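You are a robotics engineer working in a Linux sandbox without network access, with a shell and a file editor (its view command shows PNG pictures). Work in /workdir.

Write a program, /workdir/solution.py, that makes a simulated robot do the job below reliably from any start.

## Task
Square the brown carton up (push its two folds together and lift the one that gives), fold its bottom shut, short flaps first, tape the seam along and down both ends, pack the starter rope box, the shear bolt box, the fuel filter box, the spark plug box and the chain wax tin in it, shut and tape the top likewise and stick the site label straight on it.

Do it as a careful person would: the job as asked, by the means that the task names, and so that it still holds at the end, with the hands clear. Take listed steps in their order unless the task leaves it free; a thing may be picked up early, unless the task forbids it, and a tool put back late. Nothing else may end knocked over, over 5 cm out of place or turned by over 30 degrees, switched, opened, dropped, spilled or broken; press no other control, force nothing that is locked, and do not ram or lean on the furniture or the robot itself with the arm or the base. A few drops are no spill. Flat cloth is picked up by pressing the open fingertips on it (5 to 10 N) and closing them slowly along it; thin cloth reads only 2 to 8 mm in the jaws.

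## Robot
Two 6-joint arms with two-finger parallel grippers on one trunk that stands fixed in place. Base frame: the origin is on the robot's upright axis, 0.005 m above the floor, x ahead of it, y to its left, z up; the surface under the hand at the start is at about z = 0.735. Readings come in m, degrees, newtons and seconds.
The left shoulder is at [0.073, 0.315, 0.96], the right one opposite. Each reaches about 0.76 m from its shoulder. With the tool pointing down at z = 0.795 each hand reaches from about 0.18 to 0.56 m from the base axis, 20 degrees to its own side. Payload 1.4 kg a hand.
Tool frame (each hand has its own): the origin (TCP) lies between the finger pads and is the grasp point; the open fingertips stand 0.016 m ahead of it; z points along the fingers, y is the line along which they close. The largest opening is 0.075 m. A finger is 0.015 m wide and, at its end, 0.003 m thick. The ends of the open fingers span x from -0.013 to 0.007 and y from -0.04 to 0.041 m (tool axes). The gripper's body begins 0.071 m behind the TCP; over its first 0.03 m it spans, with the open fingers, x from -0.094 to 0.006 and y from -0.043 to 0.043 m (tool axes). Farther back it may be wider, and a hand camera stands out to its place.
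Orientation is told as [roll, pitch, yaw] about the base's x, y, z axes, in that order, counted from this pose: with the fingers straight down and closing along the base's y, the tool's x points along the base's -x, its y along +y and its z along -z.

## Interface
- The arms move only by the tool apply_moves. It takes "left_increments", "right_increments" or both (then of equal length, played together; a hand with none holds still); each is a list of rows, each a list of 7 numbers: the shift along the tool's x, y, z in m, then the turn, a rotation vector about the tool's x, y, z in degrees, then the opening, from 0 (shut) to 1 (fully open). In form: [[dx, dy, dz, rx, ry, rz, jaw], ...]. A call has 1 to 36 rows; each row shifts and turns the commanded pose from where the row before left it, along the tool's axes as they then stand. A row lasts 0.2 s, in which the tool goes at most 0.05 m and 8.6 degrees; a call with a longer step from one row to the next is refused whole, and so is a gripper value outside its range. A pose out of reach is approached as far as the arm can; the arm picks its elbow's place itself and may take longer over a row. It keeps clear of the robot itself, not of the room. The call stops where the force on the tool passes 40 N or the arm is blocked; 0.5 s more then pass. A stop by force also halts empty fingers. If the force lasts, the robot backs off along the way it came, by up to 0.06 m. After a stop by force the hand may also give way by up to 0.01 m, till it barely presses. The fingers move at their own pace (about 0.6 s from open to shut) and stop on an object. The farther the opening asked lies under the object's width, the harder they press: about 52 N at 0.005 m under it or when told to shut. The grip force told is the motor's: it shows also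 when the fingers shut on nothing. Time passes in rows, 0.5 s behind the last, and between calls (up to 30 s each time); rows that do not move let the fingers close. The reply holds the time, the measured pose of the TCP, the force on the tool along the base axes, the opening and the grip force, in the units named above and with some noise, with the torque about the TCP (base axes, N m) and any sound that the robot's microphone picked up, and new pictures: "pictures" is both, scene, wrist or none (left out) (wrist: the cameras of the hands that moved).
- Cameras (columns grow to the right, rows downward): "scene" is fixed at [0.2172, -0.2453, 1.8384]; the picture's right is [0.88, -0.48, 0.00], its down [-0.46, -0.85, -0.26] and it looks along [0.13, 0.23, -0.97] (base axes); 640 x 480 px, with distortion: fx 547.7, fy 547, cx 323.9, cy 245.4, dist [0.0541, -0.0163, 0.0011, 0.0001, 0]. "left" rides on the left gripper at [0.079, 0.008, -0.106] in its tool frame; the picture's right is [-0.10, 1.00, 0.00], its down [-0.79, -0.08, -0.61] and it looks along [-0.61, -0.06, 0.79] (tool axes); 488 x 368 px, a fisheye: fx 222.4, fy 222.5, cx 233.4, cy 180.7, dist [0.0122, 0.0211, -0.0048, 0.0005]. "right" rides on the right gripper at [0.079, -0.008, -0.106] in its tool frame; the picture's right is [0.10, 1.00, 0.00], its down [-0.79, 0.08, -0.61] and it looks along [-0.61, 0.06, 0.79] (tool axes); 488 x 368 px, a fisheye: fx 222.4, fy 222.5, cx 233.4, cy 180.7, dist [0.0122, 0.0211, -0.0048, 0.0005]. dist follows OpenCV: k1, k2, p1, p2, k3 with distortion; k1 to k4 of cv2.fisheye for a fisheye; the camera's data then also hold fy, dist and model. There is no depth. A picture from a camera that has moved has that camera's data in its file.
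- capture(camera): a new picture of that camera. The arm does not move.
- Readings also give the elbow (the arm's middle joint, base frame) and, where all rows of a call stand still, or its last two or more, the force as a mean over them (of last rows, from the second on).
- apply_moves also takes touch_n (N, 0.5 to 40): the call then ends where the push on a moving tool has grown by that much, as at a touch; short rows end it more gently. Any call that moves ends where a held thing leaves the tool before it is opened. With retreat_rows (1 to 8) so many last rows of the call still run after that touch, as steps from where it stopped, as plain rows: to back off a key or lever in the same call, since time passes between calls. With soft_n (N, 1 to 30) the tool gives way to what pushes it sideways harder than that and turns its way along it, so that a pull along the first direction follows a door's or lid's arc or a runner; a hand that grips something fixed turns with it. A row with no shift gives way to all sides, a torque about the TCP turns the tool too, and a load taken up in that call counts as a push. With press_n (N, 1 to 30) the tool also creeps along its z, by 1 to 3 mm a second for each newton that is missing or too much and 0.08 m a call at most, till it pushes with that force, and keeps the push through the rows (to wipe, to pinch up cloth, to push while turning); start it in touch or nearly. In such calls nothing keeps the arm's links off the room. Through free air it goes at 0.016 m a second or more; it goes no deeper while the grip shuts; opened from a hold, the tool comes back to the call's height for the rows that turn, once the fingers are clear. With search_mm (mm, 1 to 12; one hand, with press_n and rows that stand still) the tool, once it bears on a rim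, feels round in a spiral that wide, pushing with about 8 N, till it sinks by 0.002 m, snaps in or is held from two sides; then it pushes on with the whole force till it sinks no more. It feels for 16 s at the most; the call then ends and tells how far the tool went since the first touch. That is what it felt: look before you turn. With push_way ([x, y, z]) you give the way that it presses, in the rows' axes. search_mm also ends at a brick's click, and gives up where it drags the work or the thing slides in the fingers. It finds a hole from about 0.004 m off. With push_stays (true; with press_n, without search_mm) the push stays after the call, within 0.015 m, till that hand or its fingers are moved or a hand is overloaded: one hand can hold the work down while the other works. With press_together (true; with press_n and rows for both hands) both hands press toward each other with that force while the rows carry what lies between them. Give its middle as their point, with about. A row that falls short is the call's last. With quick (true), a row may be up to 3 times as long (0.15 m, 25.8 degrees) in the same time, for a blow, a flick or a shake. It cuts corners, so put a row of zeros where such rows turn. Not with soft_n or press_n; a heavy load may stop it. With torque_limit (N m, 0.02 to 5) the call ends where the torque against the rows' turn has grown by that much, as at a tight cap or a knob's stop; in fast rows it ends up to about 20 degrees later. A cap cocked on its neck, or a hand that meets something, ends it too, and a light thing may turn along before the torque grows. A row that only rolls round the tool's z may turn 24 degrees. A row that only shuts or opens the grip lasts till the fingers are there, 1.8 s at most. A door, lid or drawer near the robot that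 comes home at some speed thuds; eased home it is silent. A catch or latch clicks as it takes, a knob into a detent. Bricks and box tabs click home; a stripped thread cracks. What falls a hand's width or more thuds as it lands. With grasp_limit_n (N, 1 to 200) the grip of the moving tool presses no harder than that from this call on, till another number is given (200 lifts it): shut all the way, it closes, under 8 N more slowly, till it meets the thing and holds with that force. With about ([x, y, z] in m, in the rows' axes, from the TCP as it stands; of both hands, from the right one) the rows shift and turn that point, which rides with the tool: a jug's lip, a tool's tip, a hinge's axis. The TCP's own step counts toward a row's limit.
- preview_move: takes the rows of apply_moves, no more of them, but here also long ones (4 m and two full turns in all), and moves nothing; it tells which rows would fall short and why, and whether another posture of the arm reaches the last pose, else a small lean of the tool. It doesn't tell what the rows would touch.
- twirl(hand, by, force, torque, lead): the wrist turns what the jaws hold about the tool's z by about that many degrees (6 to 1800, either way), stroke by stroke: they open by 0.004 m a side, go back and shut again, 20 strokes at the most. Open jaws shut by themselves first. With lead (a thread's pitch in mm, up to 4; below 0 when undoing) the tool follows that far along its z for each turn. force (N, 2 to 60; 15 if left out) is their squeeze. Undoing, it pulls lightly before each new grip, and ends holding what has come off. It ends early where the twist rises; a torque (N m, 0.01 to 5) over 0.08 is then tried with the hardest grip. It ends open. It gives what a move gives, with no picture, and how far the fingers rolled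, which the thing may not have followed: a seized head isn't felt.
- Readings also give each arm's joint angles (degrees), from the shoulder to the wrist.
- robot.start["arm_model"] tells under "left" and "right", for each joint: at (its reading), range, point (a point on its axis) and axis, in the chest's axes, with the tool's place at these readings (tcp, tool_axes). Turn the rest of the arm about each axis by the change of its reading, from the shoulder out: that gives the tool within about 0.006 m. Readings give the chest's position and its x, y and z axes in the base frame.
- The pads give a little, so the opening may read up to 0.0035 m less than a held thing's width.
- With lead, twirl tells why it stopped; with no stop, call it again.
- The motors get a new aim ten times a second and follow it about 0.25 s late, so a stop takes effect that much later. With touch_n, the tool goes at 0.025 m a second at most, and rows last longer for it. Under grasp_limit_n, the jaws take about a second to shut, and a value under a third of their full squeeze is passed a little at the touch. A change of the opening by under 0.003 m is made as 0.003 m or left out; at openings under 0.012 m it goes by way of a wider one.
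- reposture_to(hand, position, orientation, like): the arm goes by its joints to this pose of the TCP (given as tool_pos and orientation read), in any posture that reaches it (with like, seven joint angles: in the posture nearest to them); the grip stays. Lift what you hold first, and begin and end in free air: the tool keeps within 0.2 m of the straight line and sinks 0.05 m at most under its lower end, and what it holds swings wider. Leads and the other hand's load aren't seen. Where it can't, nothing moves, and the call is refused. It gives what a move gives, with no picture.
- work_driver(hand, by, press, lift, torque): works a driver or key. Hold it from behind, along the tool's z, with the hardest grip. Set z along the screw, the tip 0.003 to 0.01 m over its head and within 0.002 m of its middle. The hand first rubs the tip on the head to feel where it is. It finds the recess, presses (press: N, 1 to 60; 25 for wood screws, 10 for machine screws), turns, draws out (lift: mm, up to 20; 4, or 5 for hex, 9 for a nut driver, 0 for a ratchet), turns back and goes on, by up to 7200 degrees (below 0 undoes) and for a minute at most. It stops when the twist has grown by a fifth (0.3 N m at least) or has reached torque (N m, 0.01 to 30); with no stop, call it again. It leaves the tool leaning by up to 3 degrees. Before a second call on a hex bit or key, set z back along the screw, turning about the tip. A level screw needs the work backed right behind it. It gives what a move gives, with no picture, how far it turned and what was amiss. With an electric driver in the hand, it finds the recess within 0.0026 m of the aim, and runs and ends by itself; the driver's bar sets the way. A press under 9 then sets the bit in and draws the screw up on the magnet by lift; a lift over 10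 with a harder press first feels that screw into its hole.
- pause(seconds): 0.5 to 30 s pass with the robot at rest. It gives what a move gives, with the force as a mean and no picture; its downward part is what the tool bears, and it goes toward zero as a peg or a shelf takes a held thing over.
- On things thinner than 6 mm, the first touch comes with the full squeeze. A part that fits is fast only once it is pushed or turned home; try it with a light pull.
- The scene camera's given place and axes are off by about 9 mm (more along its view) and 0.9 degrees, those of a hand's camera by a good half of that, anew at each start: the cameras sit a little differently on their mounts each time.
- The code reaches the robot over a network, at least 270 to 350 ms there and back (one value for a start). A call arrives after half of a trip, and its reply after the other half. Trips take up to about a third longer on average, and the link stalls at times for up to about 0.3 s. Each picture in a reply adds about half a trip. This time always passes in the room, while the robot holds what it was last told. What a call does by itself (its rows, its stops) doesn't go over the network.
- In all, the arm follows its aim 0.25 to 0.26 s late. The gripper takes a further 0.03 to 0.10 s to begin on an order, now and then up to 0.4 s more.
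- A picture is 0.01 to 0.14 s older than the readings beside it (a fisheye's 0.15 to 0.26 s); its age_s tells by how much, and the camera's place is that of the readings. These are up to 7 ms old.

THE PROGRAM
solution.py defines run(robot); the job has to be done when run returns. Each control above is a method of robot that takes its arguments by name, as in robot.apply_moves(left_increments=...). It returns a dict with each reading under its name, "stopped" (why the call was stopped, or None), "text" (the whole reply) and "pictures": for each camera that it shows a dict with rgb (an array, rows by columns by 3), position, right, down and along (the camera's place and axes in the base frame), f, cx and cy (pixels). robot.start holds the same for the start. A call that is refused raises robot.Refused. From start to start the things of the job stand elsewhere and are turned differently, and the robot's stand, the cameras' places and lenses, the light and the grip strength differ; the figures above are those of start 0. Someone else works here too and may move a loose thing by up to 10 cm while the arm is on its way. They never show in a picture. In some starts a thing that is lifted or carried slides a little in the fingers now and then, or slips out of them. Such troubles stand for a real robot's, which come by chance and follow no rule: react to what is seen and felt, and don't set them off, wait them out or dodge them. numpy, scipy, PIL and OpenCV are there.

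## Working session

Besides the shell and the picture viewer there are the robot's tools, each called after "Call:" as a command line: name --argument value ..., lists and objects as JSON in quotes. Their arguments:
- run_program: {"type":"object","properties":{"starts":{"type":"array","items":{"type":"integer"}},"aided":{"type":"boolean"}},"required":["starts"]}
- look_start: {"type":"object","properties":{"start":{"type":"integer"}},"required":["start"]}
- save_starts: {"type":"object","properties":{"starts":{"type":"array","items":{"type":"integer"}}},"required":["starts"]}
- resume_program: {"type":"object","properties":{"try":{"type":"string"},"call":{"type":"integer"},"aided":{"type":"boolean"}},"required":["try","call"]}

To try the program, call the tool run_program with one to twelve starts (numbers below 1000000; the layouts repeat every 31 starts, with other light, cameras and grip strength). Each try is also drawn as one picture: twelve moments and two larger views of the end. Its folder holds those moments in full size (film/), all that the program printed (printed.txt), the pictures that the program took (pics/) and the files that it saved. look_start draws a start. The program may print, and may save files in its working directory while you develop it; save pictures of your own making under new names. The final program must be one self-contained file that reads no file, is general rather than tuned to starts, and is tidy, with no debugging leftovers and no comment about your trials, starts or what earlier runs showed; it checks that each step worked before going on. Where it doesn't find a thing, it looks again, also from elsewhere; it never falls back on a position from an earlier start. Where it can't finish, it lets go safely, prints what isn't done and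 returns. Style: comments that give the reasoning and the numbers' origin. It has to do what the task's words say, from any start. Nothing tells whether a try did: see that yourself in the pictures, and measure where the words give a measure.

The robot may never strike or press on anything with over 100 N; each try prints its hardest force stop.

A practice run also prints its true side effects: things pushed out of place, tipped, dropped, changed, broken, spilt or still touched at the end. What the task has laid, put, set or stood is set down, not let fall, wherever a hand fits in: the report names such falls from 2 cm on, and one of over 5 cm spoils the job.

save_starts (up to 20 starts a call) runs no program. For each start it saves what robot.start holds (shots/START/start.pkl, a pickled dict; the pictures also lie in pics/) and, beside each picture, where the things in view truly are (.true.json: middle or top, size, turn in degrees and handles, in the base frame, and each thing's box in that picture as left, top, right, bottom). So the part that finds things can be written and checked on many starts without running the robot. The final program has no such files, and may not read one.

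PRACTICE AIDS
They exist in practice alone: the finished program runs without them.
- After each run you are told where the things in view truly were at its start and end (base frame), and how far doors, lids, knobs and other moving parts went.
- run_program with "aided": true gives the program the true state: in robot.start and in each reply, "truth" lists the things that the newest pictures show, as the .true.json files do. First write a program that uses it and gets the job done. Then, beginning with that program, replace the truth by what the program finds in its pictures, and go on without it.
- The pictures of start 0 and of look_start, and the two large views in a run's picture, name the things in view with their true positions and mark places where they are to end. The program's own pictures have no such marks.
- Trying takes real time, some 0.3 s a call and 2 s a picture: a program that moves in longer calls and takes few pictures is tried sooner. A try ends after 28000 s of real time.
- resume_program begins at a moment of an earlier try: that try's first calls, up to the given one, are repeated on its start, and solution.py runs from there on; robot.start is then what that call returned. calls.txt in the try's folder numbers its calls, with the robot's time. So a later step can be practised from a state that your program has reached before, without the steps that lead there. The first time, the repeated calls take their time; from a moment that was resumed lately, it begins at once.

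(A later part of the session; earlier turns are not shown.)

```bash
cd /workdir; ls; ls src dev; wc -l src/*
```

```text
dev
pics
runs
shots
solution.py
src
start0
v
dev:
b.sh
cal
cam.py
dry.py
e1.py
e10.py
e11.py
e12.py
e13.py
e14.py
e15.py
e16.py
e17.py
e18.py
e19.py
e2.py
e20.py
e21.py
e22.py
e23.py
e24.py
e3.py
e4.py
e5.py
e6.py
e7.py
e8.py
e9.py
env.py
kfit.py
last.sh
lay.py
lg.sh
lib0.py
lib1.py
lp.sh
mont.py
sm.py
tr.py
x_survey.py

src:
a_geometry.py
b_motion.py
c_cameras.py
d_shapes.py
e_sight.py
  161 src/a_geometry.py
  186 src/b_motion.py
  172 src/c_cameras.py
  134 src/d_shapes.py
  169 src/e_sight.py
  822 total
```

```bash
cd /workdir; cat src/a_geometry.py src/b_motion.py
```

```text
"""Square up a carton, fold and tape its bottom, pack it, fold and tape its top, label it.

Lengths are in metres, angles in degrees, forces in newtons; a pose is a 4 x 4 matrix.
"""
import itertools
from collections import namedtuple

import cv2
import numpy as np
from scipy.linalg import block_diag
from scipy.sparse import coo_matrix
from scipy.sparse.csgraph import connected_components
from scipy.spatial.transform import Rotation


class Failed(Exception):
    """A step did not do what it should."""


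# ---------------------------------------------------------------- geometry

X, Y, Z = np.eye(3)
inv = np.linalg.inv


def cos(degrees):
    return np.cos(np.radians(degrees))


def sin(degrees):
    return np.sin(np.radians(degrees))


def norm(v):
    return np.linalg.norm(v, axis=-1)


def unit(v):
    return v / np.maximum(norm(v), 1e-12)[..., None]


def wrap(degrees, period=360):
    return (degrees + period / 2) % period - period / 2


def shift(x=0.0, y=0.0, z=0.0):
    pose = np.eye(4)
    pose[:3, 3] = x, y, z
    return pose


def turn(axis, degrees):
    """A turn about X, Y or Z; an array of angles gives an array of poses."""
    i, j = (np.argmax(axis) + [1, 2]) % 3
    pose = np.zeros(np.shape(degrees) + (4, 4)) + np.eye(4)
    pose[..., i, i] = pose[..., j, j] = cos(degrees)
    pose[..., j, i] = sin(degrees)
    pose[..., i, j] = -pose[..., j, i]
    return pose


def nudge(change):
    """The pose for a shift and a rotation vector, six numbers in all."""
    pose = shift(*change[:3])
    pose[:3, :3] = Rotation.from_rotvec(change[3:6], degrees=True).as_matrix()
    return pose


def change_of(a, b):
    """The six numbers for which a @ nudge(...) is b."""
    step = inv(a) @ b
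    return np.r_[step[:3, 3], Rotation.from_matrix(step[:3, :3]).as_rotvec(degrees=True)]


def between(a, b, share):
    return a @ nudge(change_of(a, b) * share)


def placed(x, y, z, yaw):
    return shift(x, y, z) @ turn(Z, yaw)


def yaw_of(pose):
    return np.degrees(np.arctan2(pose[1, 0], pose[0, 0]))


def apply(pose, points):
    return np.asarray(points, float) @ pose[:3, :3].T + pose[:3, 3]


# ---------------------------------------------------------------- the arms' kinematics

# Sizes and ranges are those of robot.start["arm_model"]. Its third joint never moves and is left
# out; the forearm is cranked against the elbow's reading.
SIDES = {"left": 1, "right": -1}
UPPER_ARM, FOREARM, WRIST_LINK, CRANK = 0.264, 0.2522, 0.0738, 13.76
WRIST_TO_TCP = np.array([0.044, 0.0, 0.1664])
JOINT_LOW = np.array([-148, -88, 2, -88, 2, -118])
JOINT_HIGH = np.array([173, 118, 175, 88, 178, 118])
TIP = 0.016  # the fingertips stand this far ahead of the TCP
OPENING = 0.075


class Chain:
    """The six moving joints of the arm on one side."""

    def __init__(self, side):
        self.side = side
        self.shoulder = np.array([0.06, 0.3 * side, 0.96])

    def links(self, q):
        """The frames of the joints and of the tool, for joint angles of shape (..., 6)."""
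        q = np.moveaxis(np.asarray(q, float), -1, 0)
        steps = [shift(*self.shoulder) @ turn(Z, -self.side * q[0]),
                 shift(0.02) @ turn(Y, q[1]),
                 shift(z=UPPER_ARM) @ turn(Y, q[2] - CRANK),
                 shift(z=FOREARM) @ turn(Y, q[3] + CRANK),
                 shift(z=WRIST_LINK) @ turn(X, -self.side * (q[4] - 90)),
                 turn(Z, -self.side * q[5]),
                 shift(*WRIST_TO_TCP)]
        return np.stack(list(itertools.accumulate(steps, np.matmul)), -3)

    def joints_for(self, tool):
        """Joint angles for tool poses, and their margin: degrees to a stop or mm to full stretch."""
        tool = np.asarray(tool)
        wrist = tool[..., :3, 3] - tool[..., :3, :3] @ WRIST_TO_TCP - self.shoulder
        swing = np.degrees(np.arctan2(wrist[..., 1], wrist[..., 0]))
        local = turn(Z, -swing) @ tool
        slope = np.degrees(np.arctan2(local[..., 0, 2], local[..., 2, 2])) % 360
        bend = np.degrees(np.arcsin(np.clip(-local[..., 1, 2], -1, 1)))
        roll = np.degrees(np.arctan2(local[..., 1, 0], local[..., 1, 1]))
        out = norm(wrist[..., :2]) - 0.02 - WRIST_LINK * sin(slope)
        up = wrist[..., 2] - WRIST_LINK * cos(slope)
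        span = np.hypot(out, up)
        elbow = (span ** 2 - UPPER_ARM ** 2 - FOREARM ** 2) / (2 * UPPER_ARM * FOREARM)
        elbow = np.degrees(np.arccos(np.clip(elbow, -1, 1)))
        lift = np.degrees(np.arctan2(out, up)
                          - np.arctan2(FOREARM * sin(elbow), UPPER_ARM + FOREARM * cos(elbow)))
        q = np.stack([-self.side * swing, lift, elbow + CRANK, slope - lift - elbow - CRANK,
                      90 - self.side * bend, -self.side * roll], -1)
        margin = np.minimum(q - JOINT_LOW, JOINT_HIGH - q).min(-1)
        return q, np.minimum(margin, (UPPER_ARM + FOREARM - span) * 1000)

    def torques(self, frames, point, force):
        """The joint torques that a force at a point (both in the base frame) gives."""
        axes = frames[range(6), :3, [2, 1, 1, 1, 0, 2]]
        axes[[0, 4, 5]] *= -self.side
        return (axes * np.cross(point - frames[:6, :3, 3], force)).sum(-1)

    def own_weight(self, frames):
        """Joint torques from the links' weights (estimated from their sizes), at their middles."""
        ends = frames[:, :3, 3]
        middles = np.vstack([(ends[1:5] + ends[2:6]) / 2, apply(frames[5], [0.015, 0, 0.075])])
        weights = np.array([12.7, 9.8, 4.4, 3.9, 6.9])
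        return np.tril(self.torques(frames, middles[:, None], -weights[:, None, None] * Z), 1).sum(0)


def hand(point, yaw=0.0, pitch=0.0, lean=0.0):
    """The tool pose with the fingertips at a point. From straight down, the fingers are swung to
    the left by lean, forward by pitch, and the whole is turned about the upright by yaw."""
    return placed(*point, yaw) @ turn(Y, -pitch) @ turn(X, lean) @ turn(Y, 180) @ shift(z=-TIP)


# ---------------------------------------------------------------- moving the arms

# The joints give like springs (degrees per N m, from 80 and 10 N m per radian), and friction makes
# them trail their command by TRAIL. Unseen by the motors, the links bend by a further 7 % of that
# give and the gears have a little play. All this is fed forward, so that a hand gets to where it
# is sent and pushes there with the force that is asked.
GIVE = np.degrees(1 / np.array([80, 80, 80, 10, 10, 10]))
TRAIL = np.array([0.2, 0.68, 0.6, 0.46, 0.41, 0.37])
BEND, PLAY = 0.07 * GIVE, 0.12
NO_FORCE = np.zeros(3)
FINGERTIP = TIP * Z

# Where a hand is to go: the tool's pose, the jaws' gap (None keeps it), the force that it is to
# exert there (base axes) and the point of the tool frame that exerts it.
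Aim = namedtuple("Aim", "pose gap force at", defaults=(None, NO_FORCE, FINGERTIP))
# What a hand carries: its weight, its centre of mass and its balls, in the tool frame.
Load = namedtuple("Load", "weight centre balls", defaults=(0.0, FINGERTIP, np.zeros((0, 4))))


class Arm(Chain):
    """One arm: what it was last told, what it reads, and how its readings are off."""

    def __init__(self, name, reply):
        super().__init__(SIDES[name])
        self.name = name
        self.zero_error = np.zeros(6)
        self.heading = np.zeros(6)  # the way each joint last went, from -1 to 1
        self.load = Load()
        self.read(reply)
        self.command = self.read_pose
        self.mount = inv(self.read_pose) @ camera_pose(reply["pictures"][name])
        self.aim = Aim(self.read_pose, OPENING)
        self.motor_aim = self.read_joints

    def read(self, reply):
        self.read_pose = shift(*reply[self.name + "_tool_pos"])
        turned = Rotation.from_euler("xyz", reply[self.name + "_orientation"], degrees=True)
        self.read_pose[:3, :3] = turned.as_matrix() * [-1, 1, -1]
        self.read_joints = np.delete(reply[self.name + "_joint angles"], 2)
        self.gap = reply[self.name + "_finger_gap"]
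        self.felt = np.array(reply[self.name + "_force"])

    def strain(self, q, aim):
        """The joint torques from load and push, and the joints' unread bending with them."""
        frames = self.links(q)
        outer = (self.torques(frames, apply(frames[-1], aim.at), -aim.force)
                 + self.torques(frames, apply(frames[-1], self.load.centre),
                           -self.load.weight * Z))
        total = outer + self.own_weight(frames)
        # The play is taken up the way the torque goes; an unloaded link lags behind its motor.
        return outer, BEND * total + PLAY * np.tanh(total * GIVE * 9 - self.heading * 2)

    @property
    def joints(self):
        q = self.read_joints + self.zero_error
        return q + self.strain(q, self.aim)[1]

    @property
    def pose(self):
        return self.links(self.joints)[-1]

    @property
    def tip(self):
        return apply(self.pose, FINGERTIP)

    def command_for(self, aim):
        q, margin = self.joints_for(aim.pose)
        if margin < -4:  # more than any zero error could make up for
            raise Failed(f"the {self.name} hand cannot reach that far")
        outer, bent = self.strain(q, aim)
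        q = q - self.zero_error - GIVE * outer
        self.heading = np.clip(self.heading + (q - self.motor_aim) / 0.12, -1, 1)
        self.motor_aim = q
        # The elbow is kept a little bent: stretched, it could go over to the other side.
        q = np.clip(q - bent + TRAIL * self.heading, JOINT_LOW + [1, 1, 18, 1, 1, 1], JOINT_HIGH - 1)
        return Chain(self.side).links(q)[-1]


def blend(a, b, share):
    """An aim part of the way from a to b; b's point of action goes along a straight line."""
    at = shift(*b.at)
    return Aim(between(a.pose @ at, b.pose @ at, share) @ inv(at), b.gap,
               a.force + (b.force - a.force) * share, b.at)


def rows_needed(a, b, step, swing):
    change = change_of(a, b)
    return int(max(norm(change[:3]) / step, norm(change[3:]) / swing) + 0.999)


class Rig:
    """The robot with both its arms."""

    def __init__(self, robot):
        self.robot = robot
        self.left, self.right = self.arms = [Arm(name, robot.start) for name in SIDES]

    def call(self, control, **arguments):
        try:
            reply = getattr(self.robot, control)(**arguments)
        except self.robot.Refused as refusal:
            raise Failed(f"{control} was refused: {refusal}") from refusal
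        for arm in self.arms:
            arm.read(reply)
        return reply

    def move(self, paths, speed=0.12, rest=0, **options):
        """Take arms through their lists of aims, in step with each other, and then stand still
        for some rows. Returns the last reply, with all that was heard on the way."""
        rows = {arm: [] for arm in paths}
        before = {arm: (arm.aim, arm.command) for arm in paths}
        try:
            for k in range(max(map(len, paths.values())) + rest):
                self.add_rows(rows, {arm: path[min(k, len(path) - 1)]
                                     for arm, path in paths.items()}, speed)
        except Failed:
            for arm in paths:
                arm.aim, arm.command = before[arm]
            raise
        heard, count = "", max(map(len, rows.values()))
        for first in range(0, count, 36):
            part = {arm.name + "_increments": rows[arm][first:first + 36] for arm in paths}
            reply = self.call("apply_moves", **part, **options)
            heard += str(reply.get("heard") or "")
            if reply["stopped"] or any("out of reach" in key for key in reply):
                self.lose_track(paths)
                raise Failed(f"a move ended early ({reply['stopped'] or 'out of reach'})")
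        return dict(reply, heard=heard)

    @staticmethod
    def add_rows(rows, goals, speed):
        """Rows of 0.2 s to the goals; a turn counts as a shift 0.2 m from its axis, and a force
        builds up by 2 N a row at most."""
        starts = {arm: arm.aim for arm in goals}
        count = max(max(rows_needed(arm.aim.pose, goal.pose, 0.2 * speed, np.degrees(speed)),
                        int(norm(goal.force - arm.aim.force) / 2), 1)
                    for arm, goal in goals.items())
        for k in range(count):
            commands = {}
            for arm, goal in goals.items():
                goal = goal._replace(gap=arm.aim.gap if goal.gap is None else goal.gap)
                arm.aim = blend(starts[arm], goal, (k + 1) / count)
                commands[arm] = arm.command_for(arm.aim)
            parts = max(1, *(rows_needed(arm.command, commands[arm], 0.049, 8.5) for arm in goals))
            for arm, command in commands.items():
                poses = [between(arm.command, command, n / parts) for n in range(parts + 1)]
                rows[arm] += [[*change_of(a, b).tolist(), float(arm.aim.gap / OPENING)]
                              for a, b in zip(poses, poses[1:])]
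                arm.command = command

    def lose_track(self, arms):
        """After a broken-off call the command is unknown; going to the pose as read sets it."""
        for arm in arms:
            pose = arm.command = arm.read_pose
            angles = Rotation.from_matrix(pose[:3, :3] * [-1, 1, -1]).as_euler("xyz", degrees=True)
            try:
                self.call("reposture_to", hand=arm.name, position=pose[:3, 3].tolist(),
                          orientation=angles.tolist())
            except Failed:
                pass  # a stop by force has itself put the command there
            arm.aim = Aim(arm.pose, arm.aim.gap)

    def swing(self, routes, gap=None):
        """Take arms along lines between joint angles, easing in and out."""
        routes = {arm: np.array([arm.joints_for(arm.aim.pose)[0], *route])
                  for arm, route in routes.items()}
        # A degree of the big joints moves the hand about twice as far as one of the wrist.
        along = {arm: np.r_[0, np.cumsum(norm(np.diff(route, axis=0) * [1.7, 1.7, 1.4, 1, 1, 1]))]
                 for arm, route in routes.items()}
        count = int(max(way[-1] for way in along.values()) / 9) + 4
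        shares = np.cumsum(np.minimum(np.minimum(np.arange(count) + 1, count - np.arange(count)), 4))
        paths = {}
        for arm, route in routes.items():
            at = shares / shares[-1] * along[arm][-1]
            joints = np.column_stack([np.interp(at, along[arm], column) for column in route.T])
            paths[arm] = [Aim(pose, gap) for pose in arm.links(joints)[:, -1]]
        return self.move(paths, speed=0.5)

    def look(self, arms=None):
        """New views from the hands' cameras. A picture is up to 0.26 s old and the arm trails by
        as much again, so the arms first stand still."""
        arms = arms or self.arms
        reply = self.move({arm: [arm.aim] for arm in arms}, pictures="wrist")
        return [View(reply["pictures"][arm.name], arm, self.arms) for arm in arms]
```

```bash
cd /workdir; cat src/c_cameras.py src/d_shapes.py
```

```text
# ---------------------------------------------------------------- the cameras and their calibration

def camera_pose(picture):
    pose = shift(*picture["position"])
    axes = np.column_stack([picture["right"], picture["down"], picture["along"]])
    pose[:3, :3] = Rotation.from_matrix(axes).as_matrix()
    return pose


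class View:
    """A picture from a hand's fisheye camera, with the state of both arms when it was taken."""

    def __init__(self, picture, arm, arms):
        self.rgb = np.ascontiguousarray(picture["rgb"], np.uint8)
        self.focal = np.array([picture["f"], picture["fy"]])
        self.centre = np.array([picture["cx"], picture["cy"]])
        self.lens = np.r_[picture["dist"][::-1], 1]
        self.arm = arm
        self.states = {each: (each.joints - each.zero_error, each.gap) for each in arms}
        self.maps = {}
        self.place()

    def joints(self, arm):
        return self.states[arm][0] + arm.zero_error

    def place(self):
        self.pose = self.arm.links(self.joints(self.arm))[-1] @ self.arm.mount
        self.inverse = inv(self.pose)

    def project(self, points):
        return self.pixels(apply(self.inverse, points))

    def pixels(self, points):
        """Where points of the camera's frame show."""
        angle = np.minimum(np.arctan2(norm(points[..., :2]), points[..., 2]), 1.6)
        radius = angle * np.polyval(self.lens, angle ** 2)
        return unit(points[..., :2]) * radius[..., None] * self.focal + self.centre

    def rays(self, pixels):
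        flat = (pixels - self.centre) / self.focal
        angles = np.linspace(0, 1.6, 400)
        angle = np.interp(norm(flat), angles * np.polyval(self.lens, angles ** 2), angles)[..., None]
        return np.concatenate([unit(flat) * np.sin(angle), np.cos(angle)], -1)


def features(view, sisters):
    """SIFT features as rays and descriptors. What stays dark in all pictures of one camera is its
    own gripper or the lens's rim, and is left out."""
    usual = np.percentile([other.rgb[..., 1] for other in sisters], 85, axis=0)
    free = cv2.erode(np.uint8(usual > 0.6 * np.median(usual)), np.ones((9, 9)))
    sift = cv2.SIFT_create(1500, contrastThreshold=0.015)
    points, marks = sift.detectAndCompute(cv2.cvtColor(view.rgb, cv2.COLOR_RGB2GRAY), free)
    # OpenCV's doubling of the picture moves its key points by a quarter of a pixel.
    return (view.rays(np.array([point.pt for point in points]) - 0.25),
            np.sqrt(marks / marks.sum(1, keepdims=True)))


def matches(one, two, pose_one, pose_two):
    """Index pairs of features that look alike and agree with one motion of the camera."""
    alike = one[1] @ two[1].T
    i, j = np.arange(len(alike)), alike.argmax(1)
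    best, mutual = alike[i, j], alike.argmax(0)[j] == i
    alike[i, j] = 0
    a, b = one[0] @ pose_one[:3, :3].T, two[0][j] @ pose_two[:3, :3].T
    roughly = np.abs(np.cross(a, b) @ unit(pose_two[:3, 3] - pose_one[:3, 3])) < 0.25
    keep = mutual & (1 - best < 0.7 * (1 - alike.max(1))) & roughly & ((a * b).sum(1) > 0.5)
    if keep.sum() < 15:
        return np.zeros((0, 2), int)
    a, b = one[0][keep], two[0][j[keep]]
    _, agree = cv2.findEssentialMat(a[:, :2] / a[:, 2:], b[:, :2] / b[:, 2:], np.eye(3),
                                    cv2.RANSAC, 0.99, 0.008)
    return np.c_[i, j][keep][(agree[:, 0] > 0) & (agree.sum() >= 12)]


def sightings(views):
    """For each sighting of a point seen three times or more: its view, its point and its ray."""
    found = [features(view, [v for v in views if v.arm is view.arm]) for view in views]
    poses = [view.pose for view in views]
    first = np.cumsum([0] + [len(rays) for rays, _ in found])
    pairs = np.vstack([matches(found[a], found[b], poses[a], poses[b]) + first[[a, b]]
                       for a, b in itertools.combinations(range(len(views)), 2)])
    graph = coo_matrix((np.ones(len(pairs)), pairs.T), shape=(first[-1], first[-1]))
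    point = connected_components(graph, directed=False)[1]
    keep = np.bincount(point)[point] >= 3
    return (np.repeat(np.arange(len(views)), np.diff(first))[keep],
            np.unique(point[keep], return_inverse=True)[1],
            np.vstack([rays for rays, _ in found])[keep])


def gather(shape, index, values):
    total = np.zeros(shape + values.shape[1:])
    np.add.at(total, index, values)
    return total


def calibrate(views, arms):
    """Find each arm's joint zeros and its camera's true seat by bundle adjustment on the room.

    Every camera pose is free, but tied to the pose that the corrected arm would give it; the two
    shoulders thus fix the frame. Returns the points that fit within a pixel or so.
    """
    seen, point, ray = sightings(views)
    count, points = len(views), point.max() + 1

    def shoulder_error(arm, own):
        """However far its zeros are off, a hand is only millimetres out in the usual posture."""
        usual = np.array([0, 15, 90, 75, 90, 0])
        return own[12:] + (arm.links(usual) - arm.links(usual + own[:6]))[-1, :3, 3]

    def carried(view, errors):
        arm, own = view.arm, errors.reshape(2, 15)[arms.index(view.arm)]
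        return (shift(*shoulder_error(arm, own)) @ arm.links(view.joints(arm) + own[:6])[-1]
                @ arm.mount @ nudge(own[6:12]))

    # How far zeros, seats and tools are said to be off, and what the play leaves unexplained.
    doubt = np.tile([0.4] * 3 + [3] * 3 + [0.004] * 3 + [0.35] * 3 + [0.003] * 3, 2)
    slack = np.tile([0.0006] * 3 + [0.11] * 3, count)
    errors = np.zeros(30)
    poses = np.array([view.pose for view in views])
    effect = np.vstack([np.transpose([change_of(pose, carried(view, e * 1e-4)) / 1e-4
                                      for e in np.eye(30)]) for view, pose in zip(views, poses)])
    tie = np.hstack([np.eye(6 * count), -effect]) / slack[:, None]
    where = gather((points,), point, (poses[seen] @ np.c_[ray, np.ones(len(ray))][..., None])[:, :3, 0])
    where /= np.bincount(point)[:, None]
    for sweep in range(36):
        axes = poses[seen, :3, :3]
        local = ((where[point] - poses[seen, :3, 3])[:, None] @ axes)[:, 0]
        toward = unit(local)
        miss = (toward - ray)[..., None]
        # Sightings count less the more they miss, on a scale that shrinks to under a pixel.
        scale = max(0.003, 0.1 * 0.8 ** sweep)
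        weight = (1 / (1 + (norm(toward - ray) / scale) ** 2) / max(0.002, scale / 3) ** 2)[:, None, None]
        across = (np.eye(3) - toward[:, :, None] * toward[:, None]) / norm(local)[:, None, None]
        by_point = across @ axes.mT
        by_pose = np.dstack([-across, np.radians(np.cross(np.eye(3), toward[:, None]))])
        # The points are eliminated from the normal equations, at first damped by their distance.
        distance = norm(where - poses[:, :3, 3].mean(0))
        loose = inv(gather((points,), point, weight * by_point.mT @ by_point)
                    + np.eye(3) / ((0.15 if sweep < 15 else 10) * distance[:, None, None]) ** 2)
        pull = gather((points,), point, weight * by_point.mT @ miss)
        shared = gather((count, points), (seen, point), weight * by_pose.mT @ by_point)
        passed, shared = (m.swapaxes(1, 2).reshape(6 * count, -1) for m in (shared @ loose, shared))
        normal = block_diag(*gather((count,), seen, weight * by_pose.mT @ by_pose)) - passed @ shared.T
        slope = gather((count,), seen, weight * by_pose.mT @ miss).ravel() - passed @ pull.ravel()
        apart = np.ravel([change_of(carried(view, errors), pose) for view, pose in zip(views, poses)])
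        step = -np.linalg.solve(block_diag(normal, np.diag(doubt ** -2)) + tie.T @ tie,
                                np.r_[slope, errors / doubt ** 2] + tie.T @ (apart / slack))
        step *= sweep > 2  # the points find their rough distance first
        errors += step[-30:]
        poses = poses @ [nudge(change) for change in step[:-30].reshape(count, 6)]
        stride = -(loose @ (pull + (step[:-30] @ shared).reshape(points, 3, 1)))[..., 0]
        where += unit(stride) * np.minimum(norm(stride), 0.4 * distance)[:, None]
    for arm, own in zip(arms, errors.reshape(2, 15)):
        arm.zero_error = arm.zero_error + own[:6]
        arm.mount = arm.mount @ nudge(own[6:12])
        arm.shoulder = arm.shoulder + shoulder_error(arm, own)
        arm.aim = arm.aim._replace(pose=arm.pose)
    for view in views:
        view.place()
    fitting = norm(toward - ray) < 0.006
    if fitting.mean() < 0.6:
        raise Failed("the cameras could not be calibrated")
    return where[np.bincount(point, fitting) >= 3]


# Joint angles, alike for both arms, from which the cameras see the whole table from 0.3 m up.
# They differ enough in every joint to tell the joints' zero errors apart.
SURVEY = [[18, 10, 80, 70, 120, 23], [1, 8, 118, 65, 134, 23], [-43, 22, 64, 68, 92, -7],
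          [-61, 20, 101, 70, 44, 6], [-36, -9, 137, 36, 45, 42], [3, 32, 88, 72, 44, 4],
          [17, -19, 130, 12, 81, -46], [51, -36, 126, 51, 100, -46], [-15, 15, 90, 73, 50, -92]]


# ---------------------------------------------------------------- shapes (measured in pictures)

def prism(outline, low, high):
    """The four-cornered faces of an upright prism over a convex outline."""
    count = len(outline)
    rings = [np.c_[outline, np.full(count, z)] for z in (low, high)]
    faces = [[rings[0][i - 1], rings[0][i], rings[1][i], rings[1][i - 1]] for i in range(count)]
    faces += [ring[[i, i + 1, -i - 2, -i - 1]] for ring in rings for i in range(count // 2 - 1)]
    return np.array(faces)


def rectangle(x0, x1, y0, y1):
    return np.array([[x0, y0], [x1, y0], [x1, y1], [x0, y1]])


def circle(x, y, radius, count=12):
    angles = np.arange(count) * 360 / count
    return np.c_[x + radius * cos(angles), y + radius * sin(angles)]


def sheet(x0, x1, y0, y1, z=0.0):
    return np.c_[rectangle(x0, x1, y0, y1), np.full(4, z)][None]


def block(x0, x1, y0, y1, z0, z1, pose=np.eye(4)):
    """An obstacle: the pose of its middle and its half sizes."""
    low, high = np.array([x0, y0, z0]), np.array([x1, y1, z1])
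    return pose @ shift(*(low + high) / 2), (high - low) / 2


def balls_along(a, b, radius, spacing=None):
    count = int(norm(np.subtract(b, a)) / (spacing or radius)) + 2
    return np.c_[np.linspace(a, b, count), np.full(count, radius)]


def balls_round(faces, spacing=0.02):
    """Small balls along the faces' edges."""
    balls = [balls_along(face[i - 1], face[i], 0.001, spacing) for face in faces for i in range(4)]
    return np.unique(np.vstack(balls).round(4), axis=0)


def moved(pose, balls):
    """Balls (x, y, z, radius) carried by one pose or by each of an array of poses."""
    centres = balls[:, :3] @ pose[..., :3, :3].mT + pose[..., None, :3, 3]
    return np.concatenate([centres, np.broadcast_to(balls[:, 3:], centres[..., :1].shape)], -1)


def distance_to(blocks, balls):
    """The least gap between any of the blocks and each set of balls."""
    least = np.ones(balls.shape[:-2])
    for pose, half in blocks:
        out = np.abs((balls[..., :3] - pose[:3, 3]) @ pose[:3, :3]) - half
        gaps = norm(np.maximum(out, 0)) + np.minimum(out.max(-1), 0) - balls[..., 3]
        least = np.minimum(least, gaps.min(-1))
    return least


# A finger is a wedge: its sections' height over the tip, extent along -x, and thickness.
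FINGER = np.vstack([sheet(-width, 0.006, 0, thick, TIP - height) for height, width, thick in [
    (0, 0.009, 0.003), (0.01, 0.016, 0.004), (0.02, 0.025, 0.006), (0.03, 0.035, 0.009),
    (0.042, 0.047, 0.015), (0.055, 0.062, 0.022), (0.07, 0.088, 0.032)]])
PALM = prism(circle(-0.044, 0, 0.052), TIP - 0.1, TIP - 0.07)
FINGER_BALLS = balls_round(FINGER, 0.025)
PALM_BALLS = np.vstack([
    balls_round(PALM[:12], 0.03),
    balls_along([-0.044, 0, -0.08], -WRIST_TO_TCP, 0.033),  # motors
    balls_along([-0.01, 0, -0.125], [0.07, 0, -0.125], 0.012),  # the camera's stalk
    [[0.086, 0, -0.115, 0.026]]])  # the camera
CHEST = [block(-0.15, 0.12, -0.38, 0.38, 0.87, 0.925), block(-0.12, 0.08, -0.09, 0.09, 0, 1.8)]


def arm_balls(arm, q, gap, load=Load()):
    """Balls that outline hand, load and forearm, for joint angles of shape (..., 6)."""
    frames = arm.links(q)
    finger = FINGER_BALLS + [0, gap / 2, 0, 0]
    tool = np.vstack([finger, finger * [1, -1, 1, 1], PALM_BALLS, load.balls])
    return np.concatenate([
        moved(frames[..., 6, :, :], tool),
        moved(frames[..., 3, :, :], balls_along([0, 0, 0], WRIST_LINK * Z, 0.042)),
        moved(frames[..., 2, :, :], balls_along([-0.04, 0, 0], FOREARM * Z, 0.042))], -2)


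# The carton: the walls' lengths between their hinges (on the inner faces) and their height, the
# flaps' depth, and the card. Short flaps are hinged one card lower, so that they lie underneath.
LONG, SHORT, HEIGHT, FLAP, CARD = 0.22, 0.15, 0.101, 0.075, 0.004


def carton_walls(corner=90.0):
    """Each wall's frame (x along it, y inward, z along the tube) and length, about the middle.
    In order: at -y, +x, +y and -x. corner is the angle at the fold between the last and first."""
    half = LONG / 2 * X, SHORT / 2 * np.array([cos(corner), sin(corner), 0])
    return [(placed(*-half[1], 0), LONG), (placed(*half[0], corner), SHORT),
            (placed(*half[1], 180), LONG), (placed(*-half[0], 180 + corner), SHORT)]


def carton_panels(corner, flaps):
    """Frame, length and depth (along z) of the walls, the four flaps at +z and those at -z."""
    panels = []
    for k, (wall, length) in enumerate(carton_walls(corner)):
        rim = HEIGHT / 2 - CARD * (k % 2)
        panels += [(wall @ shift(z=-rim), length + CARD, 2 * rim)]
        panels += [(wall @ turn(Y, 180 * end) @ shift(z=rim) @ turn(X, -flaps[k + 4 * end]),
                    length - 0.006, FLAP) for end in (0, 1)]
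    return panels


def carton_faces(corner, flaps):
    return np.array([apply(pose, [[-length / 2, y, 0], [length / 2, y, 0],
                                  [length / 2, y, depth], [-length / 2, y, depth]])
                     for pose, length, depth in carton_panels(corner, flaps) for y in (0, -CARD)])


# The things to pack: colour and size. The tin is round.
GOODS = {"starter rope box": ("blue", (0.08, 0.054, 0.024)),
         "shear bolt box": ("red", (0.07, 0.048, 0.03)),
         "fuel filter box": ("green", (0.078, 0.04, 0.038)),
         "spark plug box": ("yellow", (0.088, 0.026, 0.026)),
         "chain wax tin": ("orange", (0.054, 0.054, 0.035))}

# The tape gun as it lies on its side plate: x from the handle to the roller, z up from its middle.
GUN_HALF = 0.029
HANDLE_Y = -0.0176
ROLLER, ROLLER_RADIUS = np.array([0.142, -0.051, 0]), 0.012
GUN_HANDLE = prism(rectangle(-0.1535, -0.022, HANDLE_Y - 0.011, HANDLE_Y + 0.011), -0.016, 0.016)
GUN_HUB = prism(circle(0.039, 0.0075, 0.037), 0.024, 0.025)
GUN_ROLL = prism(circle(0.039, 0.0075, 0.056), -0.024, 0.024)

# The label about its middle, x along it and away from the robot, and the feeder under it.
LABEL_HALF = np.array([0.057, 0.038])
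LABEL_SHEET = sheet(-LABEL_HALF[0], LABEL_HALF[0], -LABEL_HALF[1], LABEL_HALF[1])
FEEDER_HEIGHT = 0.0755
FEEDER = (-0.033, 0.085, -0.06, 0.06, -FEEDER_HEIGHT, 0)
```

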